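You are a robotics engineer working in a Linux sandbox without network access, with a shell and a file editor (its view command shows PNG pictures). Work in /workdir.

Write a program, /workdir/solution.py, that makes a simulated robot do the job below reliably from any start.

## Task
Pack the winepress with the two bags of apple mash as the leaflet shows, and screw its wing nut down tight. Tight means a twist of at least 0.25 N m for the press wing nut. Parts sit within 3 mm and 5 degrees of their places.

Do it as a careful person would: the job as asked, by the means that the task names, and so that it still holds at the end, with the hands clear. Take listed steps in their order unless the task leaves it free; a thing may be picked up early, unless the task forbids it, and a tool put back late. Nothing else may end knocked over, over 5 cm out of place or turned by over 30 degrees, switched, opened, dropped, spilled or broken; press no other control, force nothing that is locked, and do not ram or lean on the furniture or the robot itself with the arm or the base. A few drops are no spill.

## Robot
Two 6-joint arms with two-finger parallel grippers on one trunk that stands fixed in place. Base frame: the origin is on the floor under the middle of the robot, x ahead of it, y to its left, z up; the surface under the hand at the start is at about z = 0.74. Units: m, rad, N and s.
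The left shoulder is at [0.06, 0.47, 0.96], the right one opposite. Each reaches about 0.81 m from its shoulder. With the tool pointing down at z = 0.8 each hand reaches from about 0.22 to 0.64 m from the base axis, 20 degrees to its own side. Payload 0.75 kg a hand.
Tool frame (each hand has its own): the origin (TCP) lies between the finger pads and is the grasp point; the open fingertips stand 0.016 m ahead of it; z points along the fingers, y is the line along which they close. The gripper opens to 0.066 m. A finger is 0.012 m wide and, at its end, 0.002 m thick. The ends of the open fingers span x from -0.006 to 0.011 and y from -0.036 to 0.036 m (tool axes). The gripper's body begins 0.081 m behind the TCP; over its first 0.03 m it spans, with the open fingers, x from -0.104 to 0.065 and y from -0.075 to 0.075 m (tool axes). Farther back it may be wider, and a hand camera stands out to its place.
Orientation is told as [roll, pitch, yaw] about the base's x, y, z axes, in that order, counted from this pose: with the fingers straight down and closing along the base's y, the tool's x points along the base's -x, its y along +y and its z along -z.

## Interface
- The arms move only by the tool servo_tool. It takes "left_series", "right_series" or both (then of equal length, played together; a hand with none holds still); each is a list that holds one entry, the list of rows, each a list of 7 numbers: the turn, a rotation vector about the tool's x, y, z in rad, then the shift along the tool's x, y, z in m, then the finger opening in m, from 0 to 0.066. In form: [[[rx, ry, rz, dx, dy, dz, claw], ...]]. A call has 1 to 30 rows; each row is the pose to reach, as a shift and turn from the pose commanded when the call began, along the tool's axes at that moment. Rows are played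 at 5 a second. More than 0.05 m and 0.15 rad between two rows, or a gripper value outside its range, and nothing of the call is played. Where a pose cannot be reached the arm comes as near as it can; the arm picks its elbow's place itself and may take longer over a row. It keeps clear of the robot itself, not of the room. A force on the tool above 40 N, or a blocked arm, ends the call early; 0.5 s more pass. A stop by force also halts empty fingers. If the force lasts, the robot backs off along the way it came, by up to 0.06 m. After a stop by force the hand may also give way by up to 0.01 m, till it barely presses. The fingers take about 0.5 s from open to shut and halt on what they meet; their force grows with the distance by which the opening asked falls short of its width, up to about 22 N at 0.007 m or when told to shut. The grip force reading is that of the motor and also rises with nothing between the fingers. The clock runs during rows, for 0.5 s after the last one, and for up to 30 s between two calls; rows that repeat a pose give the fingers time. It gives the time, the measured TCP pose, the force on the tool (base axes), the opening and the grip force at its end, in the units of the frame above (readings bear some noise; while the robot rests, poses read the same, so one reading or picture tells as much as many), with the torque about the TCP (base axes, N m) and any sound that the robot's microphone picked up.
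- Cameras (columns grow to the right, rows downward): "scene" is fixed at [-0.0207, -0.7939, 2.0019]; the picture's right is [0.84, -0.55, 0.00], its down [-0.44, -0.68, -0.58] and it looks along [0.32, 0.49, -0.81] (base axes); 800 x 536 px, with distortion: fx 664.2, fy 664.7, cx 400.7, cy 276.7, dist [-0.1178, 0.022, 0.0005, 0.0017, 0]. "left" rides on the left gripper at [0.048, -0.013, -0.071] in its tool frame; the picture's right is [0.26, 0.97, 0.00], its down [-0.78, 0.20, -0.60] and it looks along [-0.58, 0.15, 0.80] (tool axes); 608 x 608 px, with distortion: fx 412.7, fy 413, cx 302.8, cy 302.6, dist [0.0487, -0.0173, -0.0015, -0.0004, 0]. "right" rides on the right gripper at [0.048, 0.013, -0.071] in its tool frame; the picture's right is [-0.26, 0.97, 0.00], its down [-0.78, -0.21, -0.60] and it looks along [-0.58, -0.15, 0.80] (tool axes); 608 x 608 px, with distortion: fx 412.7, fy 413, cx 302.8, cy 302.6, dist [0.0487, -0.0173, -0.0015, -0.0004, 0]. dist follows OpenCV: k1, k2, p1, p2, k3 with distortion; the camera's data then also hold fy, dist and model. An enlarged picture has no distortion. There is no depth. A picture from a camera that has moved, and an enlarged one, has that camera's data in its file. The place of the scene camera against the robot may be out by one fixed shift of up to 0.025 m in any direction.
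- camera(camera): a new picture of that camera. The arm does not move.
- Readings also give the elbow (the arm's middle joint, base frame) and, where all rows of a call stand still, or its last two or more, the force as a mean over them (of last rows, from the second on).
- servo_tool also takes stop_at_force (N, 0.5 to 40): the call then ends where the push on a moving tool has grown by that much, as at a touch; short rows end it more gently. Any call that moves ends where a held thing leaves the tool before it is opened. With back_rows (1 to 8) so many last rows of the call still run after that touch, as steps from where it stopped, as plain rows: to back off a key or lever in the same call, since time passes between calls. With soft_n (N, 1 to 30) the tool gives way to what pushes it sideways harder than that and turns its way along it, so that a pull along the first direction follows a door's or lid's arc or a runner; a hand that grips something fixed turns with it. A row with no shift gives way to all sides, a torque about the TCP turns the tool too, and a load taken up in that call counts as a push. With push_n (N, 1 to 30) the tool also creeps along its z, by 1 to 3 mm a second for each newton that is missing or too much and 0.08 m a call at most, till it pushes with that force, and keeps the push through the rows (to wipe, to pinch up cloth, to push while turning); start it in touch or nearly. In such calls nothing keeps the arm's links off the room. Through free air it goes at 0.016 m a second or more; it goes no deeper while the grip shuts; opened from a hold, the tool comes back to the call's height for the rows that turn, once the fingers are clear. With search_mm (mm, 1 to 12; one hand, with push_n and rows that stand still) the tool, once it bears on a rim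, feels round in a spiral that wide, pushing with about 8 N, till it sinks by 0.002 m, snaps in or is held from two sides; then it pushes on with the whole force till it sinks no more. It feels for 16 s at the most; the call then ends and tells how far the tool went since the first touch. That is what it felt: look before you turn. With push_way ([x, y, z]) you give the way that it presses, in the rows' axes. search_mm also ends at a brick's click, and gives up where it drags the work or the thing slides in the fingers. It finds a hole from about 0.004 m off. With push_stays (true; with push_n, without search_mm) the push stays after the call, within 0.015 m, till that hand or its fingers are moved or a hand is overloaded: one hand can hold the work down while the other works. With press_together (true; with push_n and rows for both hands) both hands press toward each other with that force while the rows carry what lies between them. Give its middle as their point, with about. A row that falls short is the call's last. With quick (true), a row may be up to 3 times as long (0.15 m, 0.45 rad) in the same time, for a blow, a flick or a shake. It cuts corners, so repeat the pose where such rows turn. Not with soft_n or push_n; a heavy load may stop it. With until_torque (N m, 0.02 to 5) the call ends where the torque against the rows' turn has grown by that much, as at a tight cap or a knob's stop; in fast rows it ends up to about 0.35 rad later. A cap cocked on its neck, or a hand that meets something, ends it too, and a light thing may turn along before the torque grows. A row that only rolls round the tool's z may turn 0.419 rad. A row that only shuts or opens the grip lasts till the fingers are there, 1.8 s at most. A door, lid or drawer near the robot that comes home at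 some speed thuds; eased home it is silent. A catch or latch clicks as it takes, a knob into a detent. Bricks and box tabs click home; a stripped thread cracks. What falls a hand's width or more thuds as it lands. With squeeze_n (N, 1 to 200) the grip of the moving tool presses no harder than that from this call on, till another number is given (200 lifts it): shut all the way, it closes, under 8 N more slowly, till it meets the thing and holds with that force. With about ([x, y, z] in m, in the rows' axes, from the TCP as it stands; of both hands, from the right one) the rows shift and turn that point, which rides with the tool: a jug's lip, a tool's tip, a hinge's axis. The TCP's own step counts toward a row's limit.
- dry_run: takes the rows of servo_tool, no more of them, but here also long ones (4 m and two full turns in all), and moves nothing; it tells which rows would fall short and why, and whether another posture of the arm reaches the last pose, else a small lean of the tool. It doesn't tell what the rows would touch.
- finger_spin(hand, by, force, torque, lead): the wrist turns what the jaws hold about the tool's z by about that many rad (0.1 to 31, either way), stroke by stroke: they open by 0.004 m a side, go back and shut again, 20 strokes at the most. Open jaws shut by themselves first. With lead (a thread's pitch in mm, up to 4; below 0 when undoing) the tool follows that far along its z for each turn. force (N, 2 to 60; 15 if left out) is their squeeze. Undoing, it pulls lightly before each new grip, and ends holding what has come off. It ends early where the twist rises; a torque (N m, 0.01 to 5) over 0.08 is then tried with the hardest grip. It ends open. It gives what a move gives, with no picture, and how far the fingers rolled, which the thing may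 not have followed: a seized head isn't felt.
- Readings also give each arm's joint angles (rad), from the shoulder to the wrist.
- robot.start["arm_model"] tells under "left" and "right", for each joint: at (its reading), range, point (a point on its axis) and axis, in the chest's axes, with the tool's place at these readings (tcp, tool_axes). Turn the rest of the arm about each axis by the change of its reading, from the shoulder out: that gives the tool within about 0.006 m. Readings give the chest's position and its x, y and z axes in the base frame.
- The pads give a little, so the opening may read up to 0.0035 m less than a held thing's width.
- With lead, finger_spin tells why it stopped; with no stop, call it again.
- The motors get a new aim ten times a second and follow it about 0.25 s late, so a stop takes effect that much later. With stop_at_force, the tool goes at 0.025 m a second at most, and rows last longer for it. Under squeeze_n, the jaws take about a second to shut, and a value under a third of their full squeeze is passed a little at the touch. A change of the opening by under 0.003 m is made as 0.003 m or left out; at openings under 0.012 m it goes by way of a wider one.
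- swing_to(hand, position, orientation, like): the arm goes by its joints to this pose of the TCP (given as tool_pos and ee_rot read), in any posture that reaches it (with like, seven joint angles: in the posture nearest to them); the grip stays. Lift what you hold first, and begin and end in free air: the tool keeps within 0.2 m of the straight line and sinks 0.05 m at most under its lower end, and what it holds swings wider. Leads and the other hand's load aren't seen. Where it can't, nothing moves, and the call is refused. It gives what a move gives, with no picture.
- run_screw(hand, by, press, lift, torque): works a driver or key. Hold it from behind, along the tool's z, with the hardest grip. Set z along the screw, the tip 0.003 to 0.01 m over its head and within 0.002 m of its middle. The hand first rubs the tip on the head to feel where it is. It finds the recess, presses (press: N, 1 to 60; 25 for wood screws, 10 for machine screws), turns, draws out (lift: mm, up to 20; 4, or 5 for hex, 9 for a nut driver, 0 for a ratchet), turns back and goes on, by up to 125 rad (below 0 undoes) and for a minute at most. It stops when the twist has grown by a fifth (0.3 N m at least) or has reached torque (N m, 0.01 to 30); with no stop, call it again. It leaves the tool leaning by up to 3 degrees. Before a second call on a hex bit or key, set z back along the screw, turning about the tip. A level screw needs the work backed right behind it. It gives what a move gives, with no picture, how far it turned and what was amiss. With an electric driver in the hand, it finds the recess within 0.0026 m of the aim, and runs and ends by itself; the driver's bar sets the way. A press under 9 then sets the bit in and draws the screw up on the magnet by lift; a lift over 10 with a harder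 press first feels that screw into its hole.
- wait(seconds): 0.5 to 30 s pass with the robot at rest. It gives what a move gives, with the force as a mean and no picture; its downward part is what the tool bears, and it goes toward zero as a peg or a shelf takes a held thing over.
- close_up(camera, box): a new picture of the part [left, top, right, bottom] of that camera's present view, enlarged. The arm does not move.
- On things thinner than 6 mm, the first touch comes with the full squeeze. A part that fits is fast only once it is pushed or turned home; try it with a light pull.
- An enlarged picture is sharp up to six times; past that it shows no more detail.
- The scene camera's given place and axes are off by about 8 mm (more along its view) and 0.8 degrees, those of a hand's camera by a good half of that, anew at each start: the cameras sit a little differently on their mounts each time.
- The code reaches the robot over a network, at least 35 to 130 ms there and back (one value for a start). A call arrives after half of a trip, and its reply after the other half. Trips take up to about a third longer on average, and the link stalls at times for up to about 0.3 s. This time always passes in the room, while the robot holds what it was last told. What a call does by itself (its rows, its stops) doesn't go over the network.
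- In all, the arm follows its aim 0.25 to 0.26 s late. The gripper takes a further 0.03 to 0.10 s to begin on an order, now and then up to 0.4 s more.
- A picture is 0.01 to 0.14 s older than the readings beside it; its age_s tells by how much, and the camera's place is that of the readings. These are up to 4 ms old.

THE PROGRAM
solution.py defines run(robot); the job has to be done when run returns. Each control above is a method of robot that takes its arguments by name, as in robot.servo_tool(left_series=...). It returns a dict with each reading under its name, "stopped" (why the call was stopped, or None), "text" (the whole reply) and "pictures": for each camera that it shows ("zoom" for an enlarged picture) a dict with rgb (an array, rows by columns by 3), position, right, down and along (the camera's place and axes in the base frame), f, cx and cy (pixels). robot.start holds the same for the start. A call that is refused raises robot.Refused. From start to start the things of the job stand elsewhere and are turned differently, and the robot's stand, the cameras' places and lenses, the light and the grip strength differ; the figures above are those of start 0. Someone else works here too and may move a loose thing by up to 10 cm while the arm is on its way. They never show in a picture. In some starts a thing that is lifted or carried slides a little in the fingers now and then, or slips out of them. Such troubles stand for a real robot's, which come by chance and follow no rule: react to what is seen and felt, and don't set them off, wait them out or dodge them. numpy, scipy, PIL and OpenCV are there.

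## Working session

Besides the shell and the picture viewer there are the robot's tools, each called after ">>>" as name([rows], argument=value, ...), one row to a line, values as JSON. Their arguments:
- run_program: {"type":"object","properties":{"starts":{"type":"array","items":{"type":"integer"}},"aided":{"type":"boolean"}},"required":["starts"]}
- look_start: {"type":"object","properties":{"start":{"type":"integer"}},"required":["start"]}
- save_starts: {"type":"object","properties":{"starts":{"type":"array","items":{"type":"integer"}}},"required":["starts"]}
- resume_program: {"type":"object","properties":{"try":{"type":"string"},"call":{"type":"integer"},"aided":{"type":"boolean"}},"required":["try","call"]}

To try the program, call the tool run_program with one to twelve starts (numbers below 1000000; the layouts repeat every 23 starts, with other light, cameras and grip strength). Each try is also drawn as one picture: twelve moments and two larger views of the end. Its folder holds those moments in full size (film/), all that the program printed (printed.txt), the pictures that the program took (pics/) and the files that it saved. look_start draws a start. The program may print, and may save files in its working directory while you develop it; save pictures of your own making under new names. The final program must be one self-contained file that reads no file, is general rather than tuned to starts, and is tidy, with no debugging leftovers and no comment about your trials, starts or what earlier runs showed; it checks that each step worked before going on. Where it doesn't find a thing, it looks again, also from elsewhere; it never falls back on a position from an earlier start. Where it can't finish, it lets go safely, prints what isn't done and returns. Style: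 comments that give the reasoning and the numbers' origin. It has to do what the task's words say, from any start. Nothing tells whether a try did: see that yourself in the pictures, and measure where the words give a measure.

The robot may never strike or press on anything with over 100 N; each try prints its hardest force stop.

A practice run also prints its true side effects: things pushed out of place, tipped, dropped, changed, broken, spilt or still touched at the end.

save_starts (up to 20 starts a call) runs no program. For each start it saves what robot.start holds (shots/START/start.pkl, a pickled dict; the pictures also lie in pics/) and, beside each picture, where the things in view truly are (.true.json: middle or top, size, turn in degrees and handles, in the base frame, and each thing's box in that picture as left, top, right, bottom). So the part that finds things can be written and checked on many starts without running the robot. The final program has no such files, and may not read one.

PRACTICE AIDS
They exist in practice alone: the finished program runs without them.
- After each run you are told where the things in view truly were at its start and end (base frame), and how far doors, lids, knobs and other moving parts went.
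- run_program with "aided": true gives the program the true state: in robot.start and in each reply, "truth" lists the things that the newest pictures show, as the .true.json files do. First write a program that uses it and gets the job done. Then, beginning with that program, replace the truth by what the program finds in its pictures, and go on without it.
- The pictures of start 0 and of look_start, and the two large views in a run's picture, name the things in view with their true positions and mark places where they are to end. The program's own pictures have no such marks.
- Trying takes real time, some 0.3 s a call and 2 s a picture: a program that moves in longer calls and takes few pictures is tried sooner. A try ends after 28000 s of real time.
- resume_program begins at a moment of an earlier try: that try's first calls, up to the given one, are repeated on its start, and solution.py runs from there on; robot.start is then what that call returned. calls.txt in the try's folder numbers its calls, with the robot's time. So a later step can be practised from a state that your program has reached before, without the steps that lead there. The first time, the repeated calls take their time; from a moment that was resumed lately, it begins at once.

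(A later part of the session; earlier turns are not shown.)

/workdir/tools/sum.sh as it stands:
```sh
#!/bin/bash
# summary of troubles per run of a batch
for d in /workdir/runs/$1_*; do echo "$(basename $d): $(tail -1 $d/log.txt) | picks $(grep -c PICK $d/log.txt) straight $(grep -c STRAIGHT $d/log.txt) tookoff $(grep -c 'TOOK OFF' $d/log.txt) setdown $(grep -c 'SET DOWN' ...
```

>>> run_program(starts=[256,257,258,259,260,261,262,263,264,265,266,267])

```text
start 256: the program ran to its end; ended at 2005 s after 1325 calls; force stops 0; side effects: none; picture: runs/044_start256/film.png
truly, at the start (base frame, m): apple mash bag middle [0.602, 0.038, 0.774], turned 142.0 degrees; basket half middle [0.687, 0.254, 0.785], turned -19.0 degrees; locking pin middle [0.381, -0.305, 0.768], turned -72.0 degrees; press board middle [0.45, 0.258, 0.755], turned 169.0 degrees; press block middle [0.306, -0.361, 0.751], turned 86.0 degrees; press block middle [0.509, -0.523, 0.751], turned -176.0 degrees; apple mash bag middle [0.348, -0.115, 0.774], turned 72.0 degrees; basket half middle [0.609, -0.215, 0.785], turned -91.0 degrees; locking pin middle [0.397, -0.355, 0.768], turned -72.0 degrees; press board middle [0.372, 0.089, 0.755], turned 74.0 degrees; press block middle [0.42, -0.464, 0.751], turned 175.0 degrees; press block middle [0.654, -0.386, 0.751], turned -112.0 degrees; press wing nut middle [0.507, -0.305, 0.757], turned -98.0 degrees; pin holder middle [0.389, -0.33, 0.755], turned -72.0 degrees
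truly, at the end (base frame, m): apple mash bag middle [0.533, -0.099, 0.838], turned -90.0 degrees; basket half middle [0.464, -0.099, 0.841], turned 90.0 degrees; locking pin middle [0.5, -0.024, 0.884], turned 89.0 degrees; press board middle [0.528, -0.099, 0.887], turned -90.0 degrees; press block middle [0.527, -0.102, 0.935], turned -92.0 degrees; press block middle [0.472, -0.101, 0.935], turned 90.0 degrees; apple mash bag middle [0.469, -0.1, 0.838], turned 90.0 degrees; basket half middle [0.535, -0.099, 0.841], turned -90.0 degrees; locking pin middle [0.499, -0.175, 0.884], turned 91.0 degrees; press board middle [0.471, -0.1, 0.887], turned 89.0 degrees; press block middle [0.5, -0.127, 0.913], turned -1.0 degrees; press block middle [0.501, -0.072, 0.913], turned 179.0 degrees; press wing nut middle [0.5, -0.1, 0.963], turned 23.0 degrees
Trying again: the bag is not where it was.
The wing nut is tight, at about 0.51 N m.

start 257: the program ran to its end; ended at 3931 s after 2551 calls; force stops 0; side effects: cider nut is still touched; picture: runs/044_start257/film.png
truly, at the start (base frame, m): apple mash bag middle [0.337, 0.039, 0.774], turned 159.0 degrees; basket half middle [0.589, -0.053, 0.785], turned -66.0 degrees; locking pin middle [0.331, -0.259, 0.768], turned -107.0 degrees; press board middle [0.545, 0.103, 0.755], turned -23.0 degrees; press block middle [0.51, -0.582, 0.751], turned 40.0 degrees; press block middle [0.647, -0.42, 0.751], turned -102.0 degrees; apple mash bag middle [0.287, 0.211, 0.774], turned -90.0 degrees; basket half middle [0.55, -0.395, 0.785], turned 90.0 degrees; locking pin middle [0.316, -0.308, 0.768], turned -107.0 degrees; press board middle [0.568, 0.245, 0.755], turned 71.0 degrees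; press block middle [0.376, -0.544, 0.751], turned -84.0 degrees; press block middle [0.307, -0.468, 0.751], turned 53.0 degrees; press wing nut middle [0.459, -0.325, 0.757], turned 79.0 degrees; pin holder middle [0.323, -0.284, 0.755], turned -107.0 degrees
truly, at the end (base frame, m): apple mash bag middle [0.42, -0.151, 0.838], turned 90.0 degrees; basket half middle [0.485, -0.15, 0.841], turned -90.0 degrees; locking pin middle [0.449, -0.226, 0.884], turned 92.0 degrees; press board middle [0.421, -0.151, 0.887], turned 90.0 degrees; press block middle [0.45, -0.178, 0.913], turned 0.0 degrees; press block middle [0.478, -0.147, 0.935], turned -88.0 degrees; apple mash bag middle [0.481, -0.15, 0.838], turned -91.0 degrees; basket half middle [0.414, -0.151, 0.841], turned 89.0 degrees; press board middle [0.479, -0.149, 0.887], turned -90.0 degrees; press block middle [0.45, -0.122, 0.913], turned -180.0 degrees; press block middle [0.421, -0.151, 0.935], turned -88.0 degrees; press wing nut middle [0.45, -0.15, 0.964], turned -6.0 degrees; pin holder middle [0.323, -0.283, 0.755], turned -107.0 degrees; leaflet middle [0.79, -0.118, 0.873], turned -93.0 degrees
Trying again: the right arm was stopped: stopped in row 5 (right hand): the held thing left the tool; the commanded pose is now the measured one.
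Trying again: the left arm was stopped: stopped in row 8 (left hand): the held thing left the tool; the commanded pose is now the measured one.
Trying again: the right arm was stopped: stopped in row 10 (right hand): the held thing left the tool; the commanded pose is now the measured one.
Trying again: the right arm was stopped: stopped in row 13 (right hand): the held thing left the tool; the commanded pose is now the measured one.

start 258: the program ran to its end; ended at 2297 s after 1582 calls; force stops 0; side effects: none; picture: runs/044_start258/film.png
truly, at the start (base frame, m): apple mash bag middle [0.393, 0.115, 0.774], turned -157.0 degrees; basket half middle [0.508, 0.254, 0.785], turned 29.0 degrees; locking pin middle [0.342, -0.1, 0.768], turned -81.0 degrees; press board middle [0.351, 0.393, 0.755], turned 140.0 degrees; press block middle [0.323, -0.421, 0.751], turned -102.0 degrees; press block middle [0.407, -0.398, 0.751], turned 16.0 degrees; apple mash bag middle [0.34, 0.214, 0.774], turned 166.0 degrees; basket half middle [0.622, -0.002, 0.785], turned -97.0 degrees; locking pin middle [0.35, -0.151, 0.768], turned -81.0 degrees; press board middle [0.646, 0.406, 0.755], turned 113.0 degrees; press block middle [0.443, -0.288, 0.751], turned 180.0 degrees; press block middle [0.563, -0.431, 0.751], turned 127.0 degrees; press wing nut middle [0.729, -0.328, 0.757], turned 75.0 degrees; pin holder middle [0.346, -0.125, 0.755], turned -81.0 degrees
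truly, at the end (base frame, m): apple mash bag middle [0.533, 0.001, 0.838], turned -89.0 degrees; basket half middle [0.465, 0.001, 0.841], turned 90.0 degrees; locking pin middle [0.5, 0.076, 0.884], turned -91.0 degrees; press board middle [0.529, 0.001, 0.887], turned -90.0 degrees; press block middle [0.5, 0.028, 0.913], turned 179.0 degrees; press block middle [0.5, -0.028, 0.913], turned 179.0 degrees; apple mash bag middle [0.468, 0.0, 0.838], turned 91.0 degrees; basket half middle [0.535, 0.001, 0.841], turned -90.0 degrees; locking pin middle [0.5, -0.074, 0.884], turned 90.0 degrees; press board middle [0.471, 0.001, 0.887], turned 89.0 degrees; press block middle [0.472, -0.001, 0.935], turned 90.0 degrees; press block middle [0.528, 0.001, 0.935], turned -90.0 degrees; press wing nut middle [0.5, 0.0, 0.963], turned 74.0 degrees
Trying again: the block is not where it was.
The wing nut is tight, at about 0.45 N m.

start 259: the program ran to its end; ended at 2047 s after 1369 calls; force stops 0; side effects: none; picture: runs/044_start259/film.png
truly, at the start (base frame, m): apple mash bag middle [0.412, -0.059, 0.774], turned -4.0 degrees; basket half middle [0.569, 0.131, 0.785], turned 74.0 degrees; locking pin middle [0.405, -0.207, 0.768], turned -102.0 degrees; press board middle [0.392, 0.067, 0.755], turned -95.0 degrees; press block middle [0.369, -0.35, 0.751], turned -110.0 degrees; press block middle [0.716, -0.208, 0.751], turned -120.0 degrees; apple mash bag middle [0.713, 0.318, 0.774], turned -169.0 degrees; basket half middle [0.574, -0.441, 0.785], turned 91.0 degrees; locking pin middle [0.395, -0.258, 0.768], turned -102.0 degrees; press board middle [0.433, 0.247, 0.755], turned -170.0 degrees; press block middle [0.486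, -0.532, 0.751], turned -101.0 degrees; press block middle [0.452, -0.406, 0.751], turned -139.0 degrees; press wing nut middle [0.54, -0.233, 0.757], turned -179.0 degrees; pin holder middle [0.4, -0.233, 0.755], turned -102.0 degrees
truly, at the end (base frame, m): apple mash bag middle [0.519, -0.099, 0.838], turned 90.0 degrees; basket half middle [0.585, -0.1, 0.841], turned -90.0 degrees; locking pin middle [0.548, -0.175, 0.884], turned 89.0 degrees; press board middle [0.579, -0.1, 0.887], turned -90.0 degrees; press block middle [0.55, -0.127, 0.913], turned 0.0 degrees; press block middle [0.522, -0.1, 0.935], turned -91.0 degrees; basket half middle [0.515, -0.1, 0.841], turned 89.0 degrees; locking pin middle [0.55, -0.025, 0.884], turned 90.0 degrees; press board middle [0.522, -0.101, 0.887], turned 90.0 degrees; press block middle [0.551, -0.071, 0.913], turned 180.0 degrees; press block middle [0.578, -0.099, 0.935], turned -89.0 degrees; press wing nut middle [0.55, -0.1, 0.963], turned -151.0 degrees
The wing nut is tight, at about 0.41 N m.

start 260: the program ran to its end; ended at 2398 s after 1605 calls; force stops 0; side effects: none; picture: runs/044_start260/film.png
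truly, at the start (base frame, m): apple mash bag middle [0.316, -0.009, 0.774], turned 1.0 degrees; basket half middle [0.571, 0.132, 0.785], turned 164.0 degrees; locking pin middle [0.315, -0.27, 0.768], turned -113.0 degrees; press board middle [0.413, 0.328, 0.755], turned -90.0 degrees; press block middle [0.335, -0.614, 0.751], turned -105.0 degrees; press block middle [0.538, -0.604, 0.751], turned -43.0 degrees; apple mash bag middle [0.393, 0.055, 0.774], turned 180.0 degrees; basket half middle [0.575, -0.293, 0.785], turned 41.0 degrees; locking pin middle [0.295, -0.318, 0.768], turned -113.0 degrees; press board middle [0.343, 0.167, 0.755], turned 143.0 degrees; press block middle [0.297, -0.476, 0.751], turned 157.0 degrees; press block middle [0.597, -0.505, 0.751], turned 139.0 degrees; press wing nut middle [0.429, -0.354, 0.757], turned -85.0 degrees; pin holder middle [0.305, -0.294, 0.755], turned -113.0 degrees
truly, at the end (base frame, m): apple mash bag middle [0.419, -0.149, 0.838], turned 89.0 degrees; basket half middle [0.414, -0.149, 0.841], turned 90.0 degrees; locking pin middle [0.45, -0.225, 0.884], turned -92.0 degrees; press board middle [0.421, -0.149, 0.887], turned 90.0 degrees; press block middle [0.45, -0.178, 0.913], turned 180.0 degrees; press block middle [0.422, -0.151, 0.935], turned 91.0 degrees; apple mash bag middle [0.483, -0.151, 0.838], turned -90.0 degrees; basket half middle [0.486, -0.15, 0.841], turned -90.0 degrees; locking pin middle [0.45, -0.074, 0.884], turned 88.0 degrees; press board middle [0.479, -0.15, 0.887], turned -90.0 degrees; press block middle [0.451, -0.122, 0.913], turned 0.0 degrees; press block middle [0.478, -0.148, 0.935], turned -89.0 degrees; press wing nut middle [0.45, -0.15, 0.963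], turned 64.0 degrees; pin holder middle [0.305, -0.293, 0.755], turned -113.0 degrees
Trying again: the basket half keeps catching on its way in.
The wing nut is tight, at about 0.49 N m.

start 261: the program ran to its end; ended at 2256 s after 1466 calls; force stops 0; side effects: none; picture: runs/044_start261/film.png
truly, at the start (base frame, m): apple mash bag middle [0.461, 0.085, 0.774], turned 71.0 degrees; basket half middle [0.625, 0.012, 0.785], turned 105.0 degrees; locking pin middle [0.375, -0.301, 0.768], turned -102.0 degrees; press board middle [0.353, 0.212, 0.755], turned -91.0 degrees; press block middle [0.294, -0.379, 0.751], turned -87.0 degrees; press block middle [0.378, -0.549, 0.751], turned -116.0 degrees; apple mash bag middle [0.378, -0.225, 0.774], turned -11.0 degrees; basket half middle [0.63, -0.568, 0.785], turned -166.0 degrees; locking pin middle [0.364, -0.352, 0.768], turned -102.0 degrees; press board middle [0.577, 0.275, 0.755], turned 109.0 degrees; press block middle [0.412, -0.448, 0.751], turned 154.0 degrees; press block middle [0.639, -0.31, 0.751], turned 49.0 degrees; press wing nut middle [0.468, -0.334, 0.757], turned 90.0 degrees; pin holder middle [0.37, -0.327, 0.755], turned -102.0 degrees
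truly, at the end (base frame, m): apple mash bag middle [0.469, -0.15, 0.838], turned 90.0 degrees; basket half middle [0.464, -0.15, 0.841], turned 90.0 degrees; locking pin middle [0.499, -0.226, 0.884], turned 90.0 degrees; press board middle [0.472, -0.15, 0.887], turned 90.0 degrees; press block middle [0.5, -0.177, 0.913], turned 0.0 degrees; press block middle [0.528, -0.149, 0.935], turned -89.0 degrees; apple mash bag middle [0.531, -0.149, 0.838], turned -90.0 degrees; basket half middle [0.535, -0.15, 0.841], turned -90.0 degrees; locking pin middle [0.5, -0.075, 0.884], turned 91.0 degrees; press board middle [0.529, -0.15, 0.887], turned -90.0 degrees; press block middle [0.5, -0.122, 0.913], turned -1.0 degrees; press block middle [0.472, -0.15, 0.935], turned 90.0 degrees; press wing nut middle [0.5, -0.15, 0.963], turned 41.0 degrees
Trying again: the right arm was stopped: stopped in row 6 (right hand): the held thing left the tool; the commanded pose is now the measured one.
The wing nut is tight, at about 0.47 N m.

start 262: the program ran to its end; ended at 1993 s after 1385 calls; force stops 0; side effects: none; picture: runs/044_start262/film.png
truly, at the start (base frame, m): apple mash bag middle [0.467, 0.164, 0.774], turned -113.0 degrees; basket half middle [0.623, 0.087, 0.785], turned -29.0 degrees; locking pin middle [0.434, -0.232, 0.768], turned -90.0 degrees; press board middle [0.426, 0.337, 0.755], turned -81.0 degrees; press block middle [0.475, -0.569, 0.751], turned -66.0 degrees; press block middle [0.5, -0.471, 0.751], turned 32.0 degrees; apple mash bag middle [0.391, -0.061, 0.774], turned 125.0 degrees; basket half middle [0.662, -0.47, 0.785], turned 20.0 degrees; locking pin middle [0.434, -0.284, 0.768], turned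 -90.0 degrees; press board middle [0.686, 0.258, 0.755], turned 1.0 degrees; press block middle [0.375, -0.496, 0.751], turned -85.0 degrees; press block middle [0.361, -0.232, 0.751], turned -112.0 degrees; press wing nut middle [0.608, -0.265, 0.757], turned 50.0 degrees; pin holder middle [0.434, -0.258, 0.755], turned -90.0 degrees
truly, at the end (base frame, m): basket half middle [0.585, -0.099, 0.841], turned -90.0 degrees; locking pin middle [0.551, -0.024, 0.884], turned -92.0 degrees; press board middle [0.521, -0.1, 0.887], turned 90.0 degrees; press block middle [0.55, -0.127, 0.913], turned 180.0 degrees; press block middle [0.522, -0.1, 0.935], turned -90.0 degrees; apple mash bag middle [0.519, -0.1, 0.838], turned 89.0 degrees; basket half middle [0.515, -0.1, 0.841], turned 90.0 degrees; locking pin middle [0.55, -0.175, 0.884], turned 89.0 degrees; press board middle [0.58, -0.1, 0.887], turned -91.0 degrees; press block middle [0.55, -0.071, 0.913], turned 179.0 degrees; press block middle [0.577, -0.099, 0.935], turned -90.0 degrees; press wing nut middle [0.55, -0.1, 0.963], turned 42.0 degrees
The wing nut is tight, at about 0.43 N m.

start 263: the program ran to its end; ended at 2077 s after 1415 calls; force stops 0; side effects: none; picture: runs/044_start263/film.png
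truly, at the start (base frame, m): apple mash bag middle [0.308, -0.018, 0.774], turned -134.0 degrees; basket half middle [0.603, 0.026, 0.785], turned -88.0 degrees; locking pin middle [0.36, -0.329, 0.768], turned -121.0 degrees; press board middle [0.327, 0.204, 0.755], turned -131.0 degrees; press block middle [0.417, -0.472, 0.751], turned 3.0 degrees; press block middle [0.379, -0.538, 0.751], turned 23.0 degrees; apple mash bag middle [0.462, 0.156, 0.774], turned 132.0 degrees; basket half middle [0.579, -0.236, 0.785], turned 93.0 degrees; locking pin middle [0.333, -0.373, 0.768], turned -121.0 degrees; press board middle [0.555, 0.276, 0.755], turned 28.0 degrees; press block middle [0.558, -0.473, 0.751], turned 27.0 degrees; press block middle [0.318, -0.221, 0.751], turned 77.0 degrees; press wing nut middle [0.456, -0.309, 0.757], turned -81.0 degrees; pin holder middle [0.346, -0.351, 0.755], turned -121.0 degrees
truly, at the end (base frame, m): apple mash bag middle [0.481, -0.101, 0.838], turned -91.0 degrees; basket half middle [0.486, -0.099, 0.841], turned -90.0 degrees; locking pin middle [0.45, -0.025, 0.884], turned 93.0 degrees; press board middle [0.422, -0.1, 0.887], turned 90.0 degrees; press block middle [0.45, -0.071, 0.913], turned 179.0 degrees; press block middle [0.45, -0.129, 0.913], turned 180.0 degrees; apple mash bag middle [0.42, -0.1, 0.838], turned 91.0 degrees; basket half middle [0.415, -0.101, 0.841], turned 90.0 degrees; locking pin middle [0.451, -0.176, 0.884], turned 92.0 degrees; press board middle [0.479, -0.1, 0.887], turned -90.0 degrees; press block middle [0.422, -0.101, 0.935], turned 91.0 degrees; press block middle [0.477, -0.099, 0.935], turned 91.0 degrees; press wing nut middle [0.45, -0.1, 0.963], turned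 -117.0 degrees
Trying again: the basket half is not where it was.
The wing nut is tight, at about 0.52 N m.

start 264: the program ran to its end; ended at 2133 s after 1369 calls; force stops 0; side effects: none; picture: runs/044_start264/film.png
truly, at the start (base frame, m): apple mash bag middle [0.304, -0.085, 0.774], turned 136.0 degrees; basket half middle [0.547, -0.022, 0.785], turned 57.0 degrees; locking pin middle [0.297, -0.331, 0.768], turned -82.0 degrees; press board middle [0.581, 0.219, 0.755], turned 167.0 degrees; press block middle [0.291, -0.542, 0.751], turned 96.0 degrees; press block middle [0.582, -0.467, 0.751], turned -24.0 degrees; apple mash bag middle [0.571, 0.112, 0.774], turned 4.0 degrees; basket half middle [0.626, -0.246, 0.785], turned 89.0 degrees; locking pin middle [0.305, -0.383, 0.768], turned -82.0 degrees; press board middle [0.444, 0.262, 0.755], turned 97.0 degrees; press block middle [0.558, -0.387, 0.751], turned 38.0 degrees; press block middle [0.421, -0.528, 0.751], turned -123.0 degrees; press wing nut middle [0.415, -0.349, 0.757], turned -97.0 degrees; pin holder middle [0.301, -0.357, 0.755], turned -82.0 degrees
truly, at the end (base frame, m): apple mash bag middle [0.42, -0.15, 0.838], turned 90.0 degrees; basket half middle [0.486, -0.149, 0.841], turned -91.0 degrees; locking pin middle [0.45, -0.224, 0.884], turned 93.0 degrees; press board middle [0.479, -0.15, 0.887], turned -90.0 degrees; press block middle [0.452, -0.122, 0.913], turned 1.0 degrees; press block middle [0.45, -0.177, 0.913], turned -1.0 degrees; apple mash bag middle [0.482, -0.15, 0.838], turned -90.0 degrees; basket half middle [0.416, -0.149, 0.841], turned 90.0 degrees; locking pin middle [0.452, -0.074, 0.884], turned 93.0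 degrees; press board middle [0.421, -0.149, 0.887], turned 90.0 degrees; press block middle [0.422, -0.151, 0.935], turned 91.0 degrees; press block middle [0.478, -0.149, 0.935], turned 91.0 degrees; press wing nut middle [0.45, -0.15, 0.963], turned 63.0 degrees; pin holder middle [0.302, -0.357, 0.755], turned -82.0 degrees
Trying again: the right arm was stopped: stopped in row 16 (right hand): the held thing left the tool; the commanded pose is now the measured one.
Trying again: the right arm was stopped: stopped in row 14 (right hand): the held thing left the tool; the commanded pose is now the measured one.
The wing nut is tight, at about 0.53 N m.

start 265: the program ran to its end; ended at 1984 s after 1251 calls; force stops 0; side effects: none; picture: runs/044_start265/film.png
truly, at the start (base frame, m): apple mash bag middle [0.381, 0.069, 0.774], turned 90.0 degrees; basket half middle [0.675, 0.107, 0.785], turned -5.0 degrees; locking pin middle [0.357, -0.267, 0.768], turned -73.0 degrees; press board middle [0.395, 0.286, 0.755], turned -131.0 degrees; press block middle [0.512, -0.443, 0.751], turned -7.0 degrees; press block middle [0.471, -0.312, 0.751], turned 164.0 degrees; apple mash bag middle [0.494, 0.059, 0.774], turned -30.0 degrees; basket half middle [0.597, -0.187, 0.785], turned 69.0 degrees; locking pin middle [0.372, -0.316, 0.768], turned -73.0 degrees; press board middle [0.637, 0.207, 0.755], turned 24.0 degrees; press block middle [0.548, -0.531, 0.751], turned -150.0 degrees; press block middle [0.582, -0.336, 0.751], turned -140.0 degrees; press wing nut middle [0.364, -0.099, 0.757], turned 78.0 degrees; pin holder middle [0.364, -0.291, 0.755], turned -73.0 degrees
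truly, at the end (base frame, m): basket half middle [0.537, -0.099, 0.841], turned -90.0 degrees; locking pin middle [0.501, -0.175, 0.884], turned 92.0 degrees; press board middle [0.472, -0.1, 0.887], turned 90.0 degrees; press block middle [0.473, -0.101, 0.935], turned -90.0 degrees; press block middle [0.5, -0.128, 0.913], turned -2.0 degrees; apple mash bag middle [0.532, -0.101, 0.838], turned -90.0 degrees; basket half middle [0.465, -0.1, 0.841], turned 90.0 degrees; locking pin middle [0.501, -0.024, 0.884], turned 93.0 degrees; press board middle [0.53, -0.1, 0.887], turned -91.0 degrees; press block middle [0.501, -0.072, 0.913], turned 179.0 degrees; press block middle [0.529, -0.099, 0.935], turned -90.0 degrees; press wing nut middle [0.5, -0.1, 0.963], turned 73.0 degrees
Trying again: the bag is not where it was.
The wing nut is tight, at about 0.49 N m.

start 266: the program ran to its end; ended at 3051 s after 1928 calls; force stops 0; side effects: none; picture: runs/044_start266/film.png
truly, at the start (base frame, m): apple mash bag middle [0.342, 0.001, 0.774], turned 103.0 degrees; basket half middle [0.623, 0.059, 0.785], turned -125.0 degrees; locking pin middle [0.331, -0.208, 0.768], turned -77.0 degrees; press board middle [0.356, 0.249, 0.755], turned 113.0 degrees; press block middle [0.409, -0.333, 0.751], turned 172.0 degrees; press block middle [0.655, -0.449, 0.751], turned -27.0 degrees; apple mash bag middle [0.481, 0.093, 0.774], turned -126.0 degrees; basket half middle [0.652, -0.279, 0.785], turned 77.0 degrees; locking pin middle [0.342, -0.259, 0.768], turned -77.0 degrees; press board middle [0.555, 0.218, 0.755], turned 177.0 degrees; press block middle [0.376, -0.508, 0.751], turned 173.0 degrees; press block middle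 [0.464, -0.408, 0.751], turned 153.0 degrees; press wing nut middle [0.528, -0.236, 0.757], turned 88.0 degrees; pin holder middle [0.337, -0.234, 0.755], turned -77.0 degrees
truly, at the end (base frame, m): apple mash bag middle [0.469, -0.1, 0.838], turned 89.0 degrees; basket half middle [0.535, -0.099, 0.841], turned -90.0 degrees; locking pin middle [0.499, -0.175, 0.884], turned -89.0 degrees; press board middle [0.471, -0.1, 0.887], turned 90.0 degrees; press block middle [0.5, -0.073, 0.913], turned -1.0 degrees; press block middle [0.472, -0.101, 0.935], turned 92.0 degrees; apple mash bag middle [0.532, -0.099, 0.838], turned -90.0 degrees; basket half middle [0.463, -0.1, 0.841], turned 90.0 degrees; locking pin middle [0.499, -0.024, 0.884], turned 91.0 degrees; press board middle [0.529, -0.1, 0.887], turned -90.0 degrees; press block middle [0.528, -0.099, 0.935], turned 90.0 degrees; press block middle [0.501, -0.128, 0.913], turned 0.0 degrees; press wing nut middle [0.5, -0.1, 0.963], turned 89.0 degrees; pin holder middle [0.337, -0.234, 0.755], turned -77.0 degrees
Trying again: the right arm was stopped: stopped in row 4 (right hand): the held thing left the tool; the commanded pose is now the measured one.
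Trying again: the right arm was stopped: stopped in row 12 (right hand): the held thing left the tool; the commanded pose is now the measured one.
Trying again: the left arm was stopped: stopped in row 7 (left hand): the held thing left the tool; the commanded pose is now the measured one.
The wing nut is tight, at about 0.47 N m.

start 267: the program ran to its end; ended at 2055 s after 1273 calls; force stops 0; side effects: none; picture: runs/044_start267/film.png
truly, at the start (base frame, m): apple mash bag middle [0.589, 0.121, 0.774], turned -91.0 degrees; basket half middle [0.665, 0.259, 0.785], turned 90.0 degrees; locking pin middle [0.329, -0.192, 0.768], turned -95.0 degrees; press board middle [0.409, 0.34, 0.755], turned 15.0 degrees; press block middle [0.364, -0.452, 0.751], turned 128.0 degrees; press block middle [0.553, -0.384, 0.751], turned -25.0 degrees; apple mash bag middle [0.325, 0.161, 0.774], turned 133.0 degrees; basket half middle [0.593, -0.135, 0.785], turned -97.0 degrees; locking pin middle [0.324, -0.244, 0.768], turned -95.0 degrees; press board middle [0.471, 0.182, 0.755], turned -20.0 degrees; press block middle [0.295, -0.016, 0.751], turned 145.0 degrees; press block middle [0.537, -0.462, 0.751], turned -152.0 degrees; press wing nut middle [0.452, -0.264, 0.757], turned 121.0 degrees; pin holder middle [0.327, -0.218, 0.755], turned -95.0 degrees
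truly, at the end (base frame, m): apple mash bag middle [0.419, -0.05, 0.838], turned 90.0 degrees; basket half middle [0.415, -0.049, 0.841], turned 90.0 degrees; locking pin middle [0.45, -0.125, 0.884], turned 91.0 degrees; press board middle [0.421, -0.049, 0.887], turned 90.0 degrees; press block middle [0.451, -0.021, 0.913], turned 0.0 degrees; press block middle [0.45, -0.077, 0.913], turned -1.0 degrees; apple mash bag middle [0.48, -0.05, 0.838], turned -91.0 degrees; basket half middle [0.486, -0.049, 0.841], turned -90.0 degrees; locking pin middle [0.45, 0.026, 0.884], turned 89.0 degrees; press board middle [0.479, -0.05, 0.887], turned -91.0 degrees; press block middle [0.478, -0.05, 0.935], turned 91.0 degrees; press block middle [0.422, -0.05, 0.935], turned -89.0 degrees; press wing nut middle [0.45, -0.05, 0.963], turned 49.0 degrees; pin holder middle [0.327, -0.218, 0.755], turned -95.0 degrees
Trying again: the bag is not where it was.
Trying again: the bag is not where it was.
The wing nut is tight, at about 0.41 N m.
```

```bash
cd /workdir && tools/sum.sh 044; cat dev/hook.py | head -150; tail -30 runs/044_start257/log.txt | cut -c1-220
```

```text
044_start256: [1325 2005] done real 1763 cpu 212 | picks 19 straight 2 tookoff 0 setdown 3 shove 0
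      [141 236] TROUBLE f90 the bag is not where it was
044_start257: [2552 3931] done real 3000 cpu 336 | picks 38 straight 2 tookoff 8 setdown 10 shove 0
      [307 465] TROUBLE f157 the right arm was stopped:  the held thing left the tool
      [650 938] TROUBLE f338 the left arm was stopped:  the held thing left the tool
      [2022 3057] TROUBLE f924 the right arm was stopped:  the held thing left the tool
      [2343 3548] TROUBLE f1082 the right arm was stopped:  the held thing left the tool
      [2552 3931] Traceback (most recent call last):
044_start258: [1582 2296] done real 1955 cpu 206 | picks 17 straight 3 tookoff 0 setdown 0 shove 0
      [1174 1633] TROUBLE f510 the block is not where it was
044_start259: [1369 2047] done real 1788 cpu 213 | picks 18 straight 1 tookoff 0 setdown 4 shove 0
044_start260: [1605 2398] done real 2125 cpu 253 | picks 21 straight 6 tookoff 0 setdown 2 shove 0
      [375 566] TROUBLE f183 the basket half keeps catching on its way in
044_start261: [1466 2256] done real 1890 cpu 222 | picks 20 straight 1 tookoff 0 setdown 4 shove 0
      [987 1485] TROUBLE f475 the right arm was stopped:  the held thing left the tool
044_start262: [1385 1993] done real 1720 cpu 195 | picks 17 straight 1 tookoff 0 setdown 3 shove 0
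044_start263: [1415 2077] done real 1792 cpu 205 | picks 17 straight 1 tookoff 0 setdown 2 shove 0
      [357 539] TROUBLE f169 the basket half is not where it was
044_start264: [1369 2133] done real 1838 cpu 217 | picks 18 straight 1 tookoff 0 setdown 3 shove 0
      [70 164] TROUBLE f67 the right arm was stopped:  the held thing left the tool
      [834 1277] TROUBLE f401 the right arm was stopped:  the held thing left the tool
044_start265: [1251 1984] done real 1692 cpu 199 | picks 17 straight 0 tookoff 0 setdown 3 shove 0
      [59 137] TROUBLE f66 the bag is not where it was
044_start266: [1928 3051] done real 2486 cpu 334 | picks 30 straight 0 tookoff 3 setdown 12 shove 0
      [624 932] TROUBLE f350 the right arm was stopped:  the held thing left the tool
      [675 1040] TROUBLE f436 the right arm was stopped:  the held thing left the tool
      [1201 1935] TROUBLE f888 the left arm was stopped:  the held thing left the tool
044_start267: [1273 2055] done real 1686 cpu 199 | picks 17 straight 0 tookoff 0 setdown 2 shove 0
      [68 182] TROUBLE f62 the bag is not where it was
      [212 424] TROUBLE f137 the bag is not where it was


# ==== development hooks ====
import pickle, time, json, os, traceback
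np.set_printoptions(precision=2, suppress=True, linewidth=200)
exec(open('/workdir/dev/util.py').read())
_PP = pickle.load(open('/workdir/dev/presses.pkl', 'rb'))
_START = int(os.getcwd().split('start')[-1].split('_')[0]) if 'start' in os.getcwd() else -1
_RAW = _START
if os.path.exists('/workdir/dev/normal.txt'): _START %= 2300
import re
class _D: texts = {}; n = 0; truth = []; bench = None; t = 0; calls = 0; t0 = time.time()
_log = open('log.txt', 'w')
def note(*a): print('[%d %.0f]' % (_D.calls, _D.t), *a, file=_log, flush=True)
class _Robot:
    def __init__(s, r): s.r = r; s.start = r.start; s.Refused = r.Refused
    def __getattr__(s, name):
        def call(**k):
            _D.calls += 1
            if time.time() - _D.t0 > 3000 and not getattr(_D, 'cut', 0): _D.cut = 1; raise RuntimeError('dev time limit')
            try: rep = getattr(s.r, name)(**k)
            except s.Refused as e: note('REFUSED', name, str(e)[:300]); raise
            if 'truth' in rep and name in ('camera', 'close_up'): _D.truth = rep['truth']
            _D.t = rep.get('t', _D.t); _D.last = rep
            for line in rep.get('text', '').split('\n'):
                if any(w in line.lower() for w in ('sound', 'heard', 'thud', 'crack', 'click')): note('SOUND', line[:200])
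            for key in rep:
                if 'reach' in key: note('SHORT', key, rep[key], [a.q for a in _D.bench.arms if a.name in key])
            if rep.get('stopped'): note('STOPPED', name, rep['stopped'])
            return rep
        return call
def _to_world():
    p = _D.bench.press.pose
    return p @ inv(flat(*(_PP[_START % 23] if _START % 23 in _PP else np.round(p[:2, 3] / .05) * .05), TABLE))
def _err(thing, at=None):
    at = thing.pose if at is None else at
    c = [_to_world() @ true_pose(t)[1] for t in _D.truth if t['name'] in KIND and KIND[t['name']] is thing.shape]
    if not c: return '?'
    T = min(c, key=lambda T: norm(apply(T, thing.shape.middle) - apply(at, thing.shape.middle)))
    d = (apply(at, thing.shape.middle) - apply(T, thing.shape.middle)) @ T[:3, :3] / MM
    return '(%.1f %.1f %.1f | %.1f t%.1f)' % (*d, wrap(yaw_of(inv(T) @ at), thing.kind.period) / DEG, np.arccos(min(at[2, 2], 1)) / DEG)
_fit = fit
def fit(views, bodies, reaches=(12, 5)):
    every = _fit(views, bodies, reaches); _D.n += 1
    cv2.imwrite('f%04d.jpg' % _D.n, draw(every[-1]) if len(every) != 2 else tile([draw(l) for l in every], 2), [cv2.IMWRITE_JPEG_QUALITY, 85]); _D.every = every
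    return every
def after(cls, name):
    def deco(f):
        orig = getattr(cls, name)
        def wrapped(*a, **k):
            r = orig(*a, **k); f(r, *a, **k); return r
        setattr(cls, name, wrapped)
    return deco
Bench.other = lambda b, arm: b.arms[arm is b.arms[0]]
_binit = Bench.__init__
def _init(s, robot): _D.bench = s; _binit(s, robot if isinstance(robot, _Robot) else _Robot(robot))
Bench.__init__ = _init
@after(Bench, 'find_parts')
def _(r, b, *a, **k):
    note('survey f%d press' % _D.n, b.press.pose[:2, 3], '%.1f' % (yaw_of(b.press.pose) / DEG), 'area', b.area, 'cpu %.0f' % time.process_time(), 'missing', [k.name for k in KINDS if b.missing(k)])
    for t in b.things: note('   ', t.kind.name, t.middle, _err(t))
@after(Bench, 'set_up')
def _(r, b):
    b.overview(); note('set up; errors', ' '.join(t.kind.name[:3] + _err(t) for t in b.things), 'area', b.area, 'cpu %.0f' % time.process_time())
@after(Packer, 'press_home')
def _(r, p, arm, target): note(' pressed', _dev(arm.load.pose, target, arm.load.shape), 'true', _true_dev(arm.load, target))
@after(Packer, 'centre')
def _(r, p, arm, target): note(' centred', _dev(arm.load.pose, target, arm.load.shape), 'true', _true_dev(arm.load, target))
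@after(Packer, 'set_straight')
def _(r, p, *a): note('SET STRAIGHT')
@after(Packer, 'take_off')
def _(r, p, t): note('TOOK OFF', t.kind.name)
@after(Bench, 'watch')
def _(r, b, arm, targets):
    o = b.other(arm); d = (o.tool() @ o.mount)[:3, 3] - apply(targets[-1], arm.load.shape.middle); note('  watch', o.watching, (d / MM).round())
@after(Bench, 'check_press')
def _(r, b): note('CHECKED')
@after(Bench, 'survey')
def _(r, b): note('survey done; missing', [k.name for k in KINDS if b.missing(k)], 'cpu %.0f' % time.process_time())
@after(Bench, 'lose')
def _(r, b, t): note('LOSE', t.kind.name, t.middle)
def _tru(kind, m):
    c = [t for t in _D.truth if KIND.get(t['name']) is kind.shape]
    if not c: return '?'
    t = min(c, key=lambda t: norm(apply(_to_world(), t['centre']) - m)); return '%s tilt %s' % (((m - apply(_to_world(), t['centre'])) / MM).round(), t.get('tilt'))
@after(Bench, 'look_round')
def _(views, b, spot, *a):
    note('EXAMINE', spot, len(views)); _D.n += 1
    if views: cv2.imwrite('e%04d.jpg' % _D.n, tile([v.rgb[..., ::-1].clip(0, 255).astype(np.uint8) for v in views], 3)); _dump('exam_%d.pkl' % _D.calls, (b, views, spot, _D.truth))
@after(Bench, 'make_out')
def _(t, b, kind, views, spot):
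    note('MADE OUT f%d' % _D.n, kind.name, t and '%s up %s err %s' % (t.middle, t.pose[2, :3], _tru(kind, t.middle)))
@after(Packer, 'set_down')
def _(r, p, arm, *a): note('SET DOWN', r)
@after(Packer, 'hand_over')
def _(r, p, arm, *a): note('HANDED OVER')
@after(Arm, 'calibrate')
def _(r, a):
    m = np.concatenate([l.match for l in _D.every])
    note('calib f%d' % _D.n, a.name, '%d %.2f' % (len(m), (m > .5).mean()), 'res', r.round(1), 'j', (a.errors[:6] / DEG).round(1), 'b', (a.errors[6:9] / MM).round(0), (a.errors[9:12] / DEG).round(1), 'm', (a.errors[12:15] / MM).round(1), (a.errors[15:] / DEG).round(1))
_tinit = Trouble.__init__
def _t(s, *a): note('TROUBLE f%d' % _D.n, *a); _tinit(s, *a)
Trouble.__init__ = _t
def _sup(*b): return '%d %.2f' % support(_D.every, *b)
def _dev(at, target, shape):
    d = inv(target) @ at
    return '<%.1f %.1f %.1f | %.1f %.1f %.1f>' % (*((apply(d, shape.middle) - shape.middle) / MM), *(turn_of(d[:3, :3]) / DEG))
def _true_dev(thing, target):
    c = [_to_world() @ true_pose(t)[1] for t in _D.truth if t['name'] in KIND and KIND[t['name']] is thing.shape]
    if not c: return '?'
    T = min(c, key=lambda T: norm(apply(T, thing.shape.middle) - apply(target, thing.shape.middle)))
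    if thing.kind.period < 4 and abs(wrap(yaw_of(inv(target) @ T))) > 1.6: T = T @ flat(yaw=np.pi)
    tt = min([t for t in _D.truth if t['name'] in KIND and KIND[t['name']] is thing.shape], key=lambda t: norm(apply(_to_world(), t['centre']) - apply(T, thing.shape.middle)))
    return _dev(T, target, thing.shape).replace('| 0.0 0.0', '|').replace('| -0.0 0.0', '|').replace('| 0.0 -0.0', '|').replace('| -0.0 -0.0', '|') + ('tilt%s' % tt['tilt'] if tt.get('tilt') else '')
_locate = Bench.locate
def _l(b, thing, views, *a):
    try: _locate(b, thing, views, *a)
    finally: note('  locate f%d' % _D.n, thing.kind.name, _sup(thing), 'err', _err(thing))
Bench.locate = _l
@after(Bench, 'views_of_press')
def _(r, b, arm, *a):
    m = _D.every[0].match; t = arm.tool()[:3, 3]
    _D.fixnote = 'f%d %d %.2f fix %s %.2f' % (_D.n, len(m), (m > .5).mean() if len(m) else 0, ((t - apply(inv(arm.fix), t)) / MM).round(1), norm(turn_of(arm.fix[:3, :3])) / DEG)
@after(Bench, 'see_load')
def _(r, b, arm, views):
    note('  load f%d' % _D.n, '%s %.2f' % (r, arm.grip_seen), 'slid', _dev(arm.grip, _D.lay, arm.load.shape), 'err', _err(arm.load), getattr(_D, 'fixnote', ''), 'w %.1f' % (arm.width / MM), 'F', arm.force); _D.fixnote = ''
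_squared = squared_up
def squared_up(*a): _D.lay = _squared(*a); return _D.lay
@after(Packer, 'guide')
def _(r, p, arm, target, *a): note(' guided' if r else ' CAUGHT', _dev(arm.load.pose, target, arm.load.shape), 'true', _true_dev(arm.load, target))
_inspect = Bench.inspect
def _i(b, t, views):
    try: return _inspect(b, t, views)
    finally:
        T = t.place.target(t.place.nearest_turn(t.pose))
        note('PUT f%d' % _D.n, t.kind.name, t.resting, _sup(t), _dev(t.pose, T, t.shape), 'TRUE', _true_dev(t, T), 'real %.0f' % (time.time() - _D.t0))
Bench.inspect = _i
def _nut(): return [(t['foot_top_z'][0], t['yaw'], t.get('tilt')) for t in _D.truth if 'nut' in t['name']]
@after(Crank, 'see_nut')
def _(r, c, *a): note('NUT f%d' % _D.n, c.arm.name, 'lean %.0f' % (np.arccos(-c.rot[2, 2]) / DEG), _sup(c.nut), 'z %.1f yaw %.0f' % ((c.height - TABLE) / MM, yaw_of(c.nut.pose) / DEG), _nut())
@after(Crank, 'push')
def _(r, c, by, force=0, **k): note('  crank %.0f F %.1f: angle %.0f went %.1f twist %.2f' % (by / DEG, force, c.angle / DEG, r[0] / DEG, r[1]), c.arm.force)
@after(Bench, 'undisturbed')
def _(r, b):
    if not r: note('TROUBLE disturbed')
@after(Planner, 'pick')
def _(r, p, *a, **k):
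    if r is None: return
    g = p.kind.grasps[r[1]]
    note('PICK', p.kind.name, r[0].name, r[2].middle, 'site', (apply(g, PAD) / MM).round(), 'lean %.0f' % (np.arccos(-(r[2].pose @ g)[2, 2]) / DEG), '' if p.kind.true[r[1]] else 'ROLL')
    self.twist = Crank(self.bench, next(t for t in self.bench.things if t.kind is NUTS), 1).screw_down()
                 ~~~~~~~~~~~~~~~~~~~~~~~~~~~~~~~~~~~~~~~~~~~~~~~~~~~~~~~~~~~~~~~~~~~~~~~~~~~~~~~~~~~~~^^
  File "solution.py", line 2149, in screw_down
    twist = next(twist for went, twist in self.edge_on() if twist > TIGHT and went < 6 * DEG)
  File "solution.py", line 2149, in <genexpr>
    twist = next(twist for went, twist in self.edge_on() if twist > TIGHT and went < 6 * DEG)
                                          ~~~~~~~~~~~~^^
  File "solution.py", line 2135, in edge_on
    went, twist = self.push(6 * DEG, force)
                  ~~~~~~~~~^^^^^^^^^^^^^^^^
  File "solution.py", line 2732, in wrapped
    r = orig(*a, **k); f(r, *a, **k); return r
  File "solution.py", line 2125, in push
    went = self.advance(min(by, self.angle - STROKE_END + 5 * DEG), force, **options)
  File "solution.py", line 2115, in advance
    arm.follow(path - force * jacobian(path[-1]).T @ self.wing(before - by)[1] / STIFFNESS, 0.2, free=False, **options)
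    ~~~~~~~~~~^^^^^^^^^^^^^^^^^^^^^^^^^^^^^^^^^^^^^^^^^^^^^^^^^^^^^^^^^^^^^^^^^^^^^^^^^^^^^^^^^^^^^^^^^^^^^^^^^^^^^^^^^
  File "solution.py", line 2836, in _f
    q0 = a.q.copy(); _follow(a, path, pace, free, **k)
                     ~~~~~~~^^^^^^^^^^^^^^^^^^^^^^^^^^
  File "solution.py", line 982, in follow
    stopped = self.play(self.shoulder @ forward(np.array(aims[1:] + aims[-1:]))[2], **options)
  File "solution.py", line 955, in play
    reply = self.robot.servo_tool(**{self.name + "_series": [rows]}, **options)
  File "solution.py", line 2701, in call
    if time.time() - _D.t0 > 3000 and not getattr(_D, 'cut', 0): _D.cut = 1; raise RuntimeError('dev time limit')
                                                                             ^^^^^^^^^^^^^^^^^^^^^^^^^^^^^^^^^^^^
RuntimeError: dev time limit

[2552 3931] done real 3000 cpu 336
```

```bash
cd /workdir && grep -E "TROUBLE|SOUND|LOSE|PICK|MADE OUT|TOOK|STRAIGHT|SHOVE|SET DOWN|CHECKED|PUT" runs/044_start257/log.txt | cut -c1-170 | awk '{ if ($0 ~ /PUT/) {c++; if (c>0) print} else print }' | sed 's/ real [0-9]*//' | head -230 | grep -vE "PUT.*True [0-9]+ 0\.[89]" | head -150
```

```text
[60 142] PICK bag right [0.29 0.19 0.77] site [ 30. -21.  50.] lean 36 
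[116 213] PICK bag right [0.34 0.02 0.77] site [ 30. -21.  50.] lean 20 
[203 307] PICK bag right [ 0.43 -0.17  0.84] site [30. 21. 56.] lean 28 
[235 350] SET STRAIGHT
[243 369] CHECKED
[244 369] PICK bag right [ 0.49 -0.17  0.84] site [ 30. -21.  56.] lean 20 
[281 414] SET STRAIGHT
[292 441] CHECKED
[293 441] PICK basket half right [ 0.55 -0.42  0.79] site [ 61. -12.  86.] lean 28 
[307 465] TROUBLE f157 the right arm was stopped: stopped in row 5 (right hand): the held thing left the tool; the commanded pose is now the measured one
[310 468] LOSE basket half [ 0.55 -0.42  0.8 ]
[325 498] MADE OUT f191 basket half [ 0.55 -0.42  0.78] up [0. 0. 1.] err ?
[326 498] PICK basket half right [ 0.55 -0.42  0.78] site [61. 12. 86.] lean 28 
[399 582] PUT f222 basket half True 1140 0.73 <0.4 0.7 0.1 | -0.1 -0.0 -0.0> TRUE ?
[400 582] PICK basket half right [ 0.6  -0.08  0.78] site [ 37. -50.  86.] lean 28 
[500 692] PUT f259 basket half True 1303 0.75 <-1.1 -0.4 -0.1 | 0.0 -0.0 0.3> TRUE ?
[509 718] CHECKED
[510 718] PICK pin right [ 0.33 -0.28  0.77] site [ 0.  0. 13.] lean 0 
[556 787] PICK pin right [ 0.32 -0.33  0.77] site [ 0.  0. 13.] lean 10 
[627 893] CHECKED
[628 893] PICK board left [0.58 0.22 0.75] site [ 28. -22.  24.] lean 44 
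[650 938] TROUBLE f338 the left arm was stopped: stopped in row 8 (left hand): the held thing left the tool; the commanded pose is now the measured one
[653 941] LOSE board [0.54 0.13 0.83]
[667 971] MADE OUT f367 board [0.59 0.18 0.75] up [0. 0. 1.] err ?
[668 971] PICK board left [0.55 0.08 0.75] site [28.  0. 24.] lean 20 
[698 1014] SET DOWN True
[699 1014] PICK board right [ 0.43 -0.01  0.76] site [28. 12. 24.] lean 28 
[797 1134] PICK board left [0.59 0.19 0.76] site [28.  0. 25.] lean 10 
[819 1181] SET DOWN True
[820 1181] PICK board right [0.39 0.01 0.75] site [ 28. -22.  24.] lean 20 
[895 1298] PUT f443 pin True 84 0.76 <-0.0 -0.9 -0.0 | 0.0 -0.0 1.3> TRUE ?
[895 1298] CHECKED
[896 1298] PICK block right [ 0.38 -0.57  0.75] site [-14.   0.  14.] lean 28 
[944 1374] PICK block right [ 0.51 -0.61  0.75] site [-14.   0.  14.] lean 28 
[1008 1488] PUT f493 pin True 138 0.75 <-1.4 -0.7 -0.0 | 0.0 -0.0 1.9> TRUE ?
[1008 1488] CHECKED
[1009 1488] PICK block right [ 0.31 -0.49  0.75] site [14.  0. 14.] lean 20 
[1052 1554] PICK block right [ 0.65 -0.45  0.75] site [-14.   0.  14.] lean 28 
[1110 1637] PUT f545 basket half True 289 0.77 <-0.2 -0.4 0.0 | -0.0 -0.0 -0.3> TRUE ?
[1110 1637] PUT f547 pin True 102 0.75 <-1.2 -0.8 -0.0 | 0.0 -0.0 2.9> TRUE ?
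[1110 1637] PUT f549 pin True 84 0.68 <-0.2 -0.9 0.0 | -0.0 -0.0 1.8> TRUE ?
[1110 1637] CHECKED
[1111 1637] PICK wing nut right [ 0.46 -0.35  0.76] site [ 0.  0. 22.] lean 10 
[1225 1824] PICK wing nut right [ 0.46 -0.17  0.97] site [ 0.  0. 22.] lean 10 
[1251 1866] SET DOWN True
[1251 1866] TOOK OFF wing nut
[1252 1866] PICK wing nut right [ 0.46 -0.31  0.76] site [ 0.  0. 22.] lean 10 
[1350 2020] PICK wing nut right [ 0.46 -0.17  0.97] site [ 0.  0. 22.] lean 10 
[1377 2059] SET DOWN True
[1377 2059] TOOK OFF wing nut
[1378 2059] PICK wing nut right [ 0.33 -0.11  0.76] site [ 0.  0. 22.] lean 10 
[1486 2244] PICK wing nut right [ 0.46 -0.17  0.97] site [ 0.  0. 22.] lean 10 
[1512 2287] SET DOWN True
[1512 2287] TOOK OFF wing nut
[1513 2287] PICK wing nut right [ 0.52 -0.29  0.76] site [ 0.  0. 22.] lean 10 
[1625 2454] PICK wing nut right [ 0.46 -0.17  0.97] site [ 0.  0. 22.] lean 10 
[1655 2499] SET DOWN True
[1655 2499] TOOK OFF wing nut
[1656 2499] PICK wing nut right [ 0.51 -0.29  0.76] site [ 0.  0. 22.] lean 10 
[1744 2637] PICK wing nut right [ 0.46 -0.17  0.97] site [ 0.  0. 22.] lean 10 
[1772 2677] SET DOWN True
[1772 2677] TOOK OFF wing nut
[1773 2677] PICK wing nut right [ 0.49 -0.31  0.76] site [ 0.  0. 22.] lean 10 
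[1874 2826] PICK wing nut right [ 0.46 -0.17  0.97] site [ 0.  0. 22.] lean 10 
[1900 2878] SET DOWN True
[1900 2878] TOOK OFF wing nut
[1901 2878] PICK wing nut right [ 0.51 -0.29  0.76] site [ 0.  0. 22.] lean 10 
[2002 3029] PICK wing nut right [ 0.46 -0.17  0.97] site [ 0.  0. 22.] lean 10 
[2022 3057] SOUND heard: thud
[2022 3057] TROUBLE f924 the right arm was stopped: stopped in row 10 (right hand): the held thing left the tool; the commanded pose is now the measured one
[2025 3060] LOSE wing nut [ 0.59 -0.25  0.84]
[2041 3091] PUT f939 pin True 101 0.76 <-1.4 -0.6 0.0 | 0.0 -0.0 2.6> TRUE ?
[2041 3091] PUT f941 pin True 94 0.74 <0.1 -0.8 0.0 | -0.0 -0.0 1.5> TRUE ?
[2041 3091] CHECKED
[2051 3124] MADE OUT f970 wing nut [ 0.6  -0.25  0.76] up [0. 0. 1.] err ?
[2052 3124] PICK wing nut right [ 0.6  -0.25  0.76] site [ 0.  0. 22.] lean 10 
[2149 3262] PICK wing nut right [ 0.46 -0.17  0.97] site [ 0.  0. 22.] lean 10 
[2181 3323] SET DOWN True
[2181 3323] TOOK OFF wing nut
[2182 3323] PICK wing nut right [ 0.57 -0.25  0.76] site [ 0.  0. 22.] lean 10 
[2294 3478] PICK wing nut right [ 0.46 -0.17  0.97] site [ 0.  0. 22.] lean 10 
[2324 3525] SET DOWN True
[2324 3525] TOOK OFF wing nut
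[2325 3525] PICK wing nut right [ 0.51 -0.29  0.76] site [ 0.  0. 22.] lean 10 
[2343 3548] TROUBLE f1082 the right arm was stopped: stopped in row 13 (right hand): the held thing left the tool; the commanded pose is now the measured one
[2346 3552] LOSE wing nut [ 0.54 -0.3   0.96]
[2363 3585] PUT f1087 board True 170 0.78 <-0.4 0.6 0.0 | 0.0 -0.0 -0.3> TRUE ?
[2363 3585] PUT f1101 basket half True 791 0.79 <0.8 0.7 0.0 | 0.0 -0.0 -0.8> TRUE ?
[2363 3585] CHECKED
[2370 3612] MADE OUT f1128 wing nut [ 0.51 -0.33  0.76] up [0. 0. 1.] err ?
[2371 3612] PICK wing nut right [ 0.51 -0.33  0.76] site [ 0.  0. 22.] lean 10 
```

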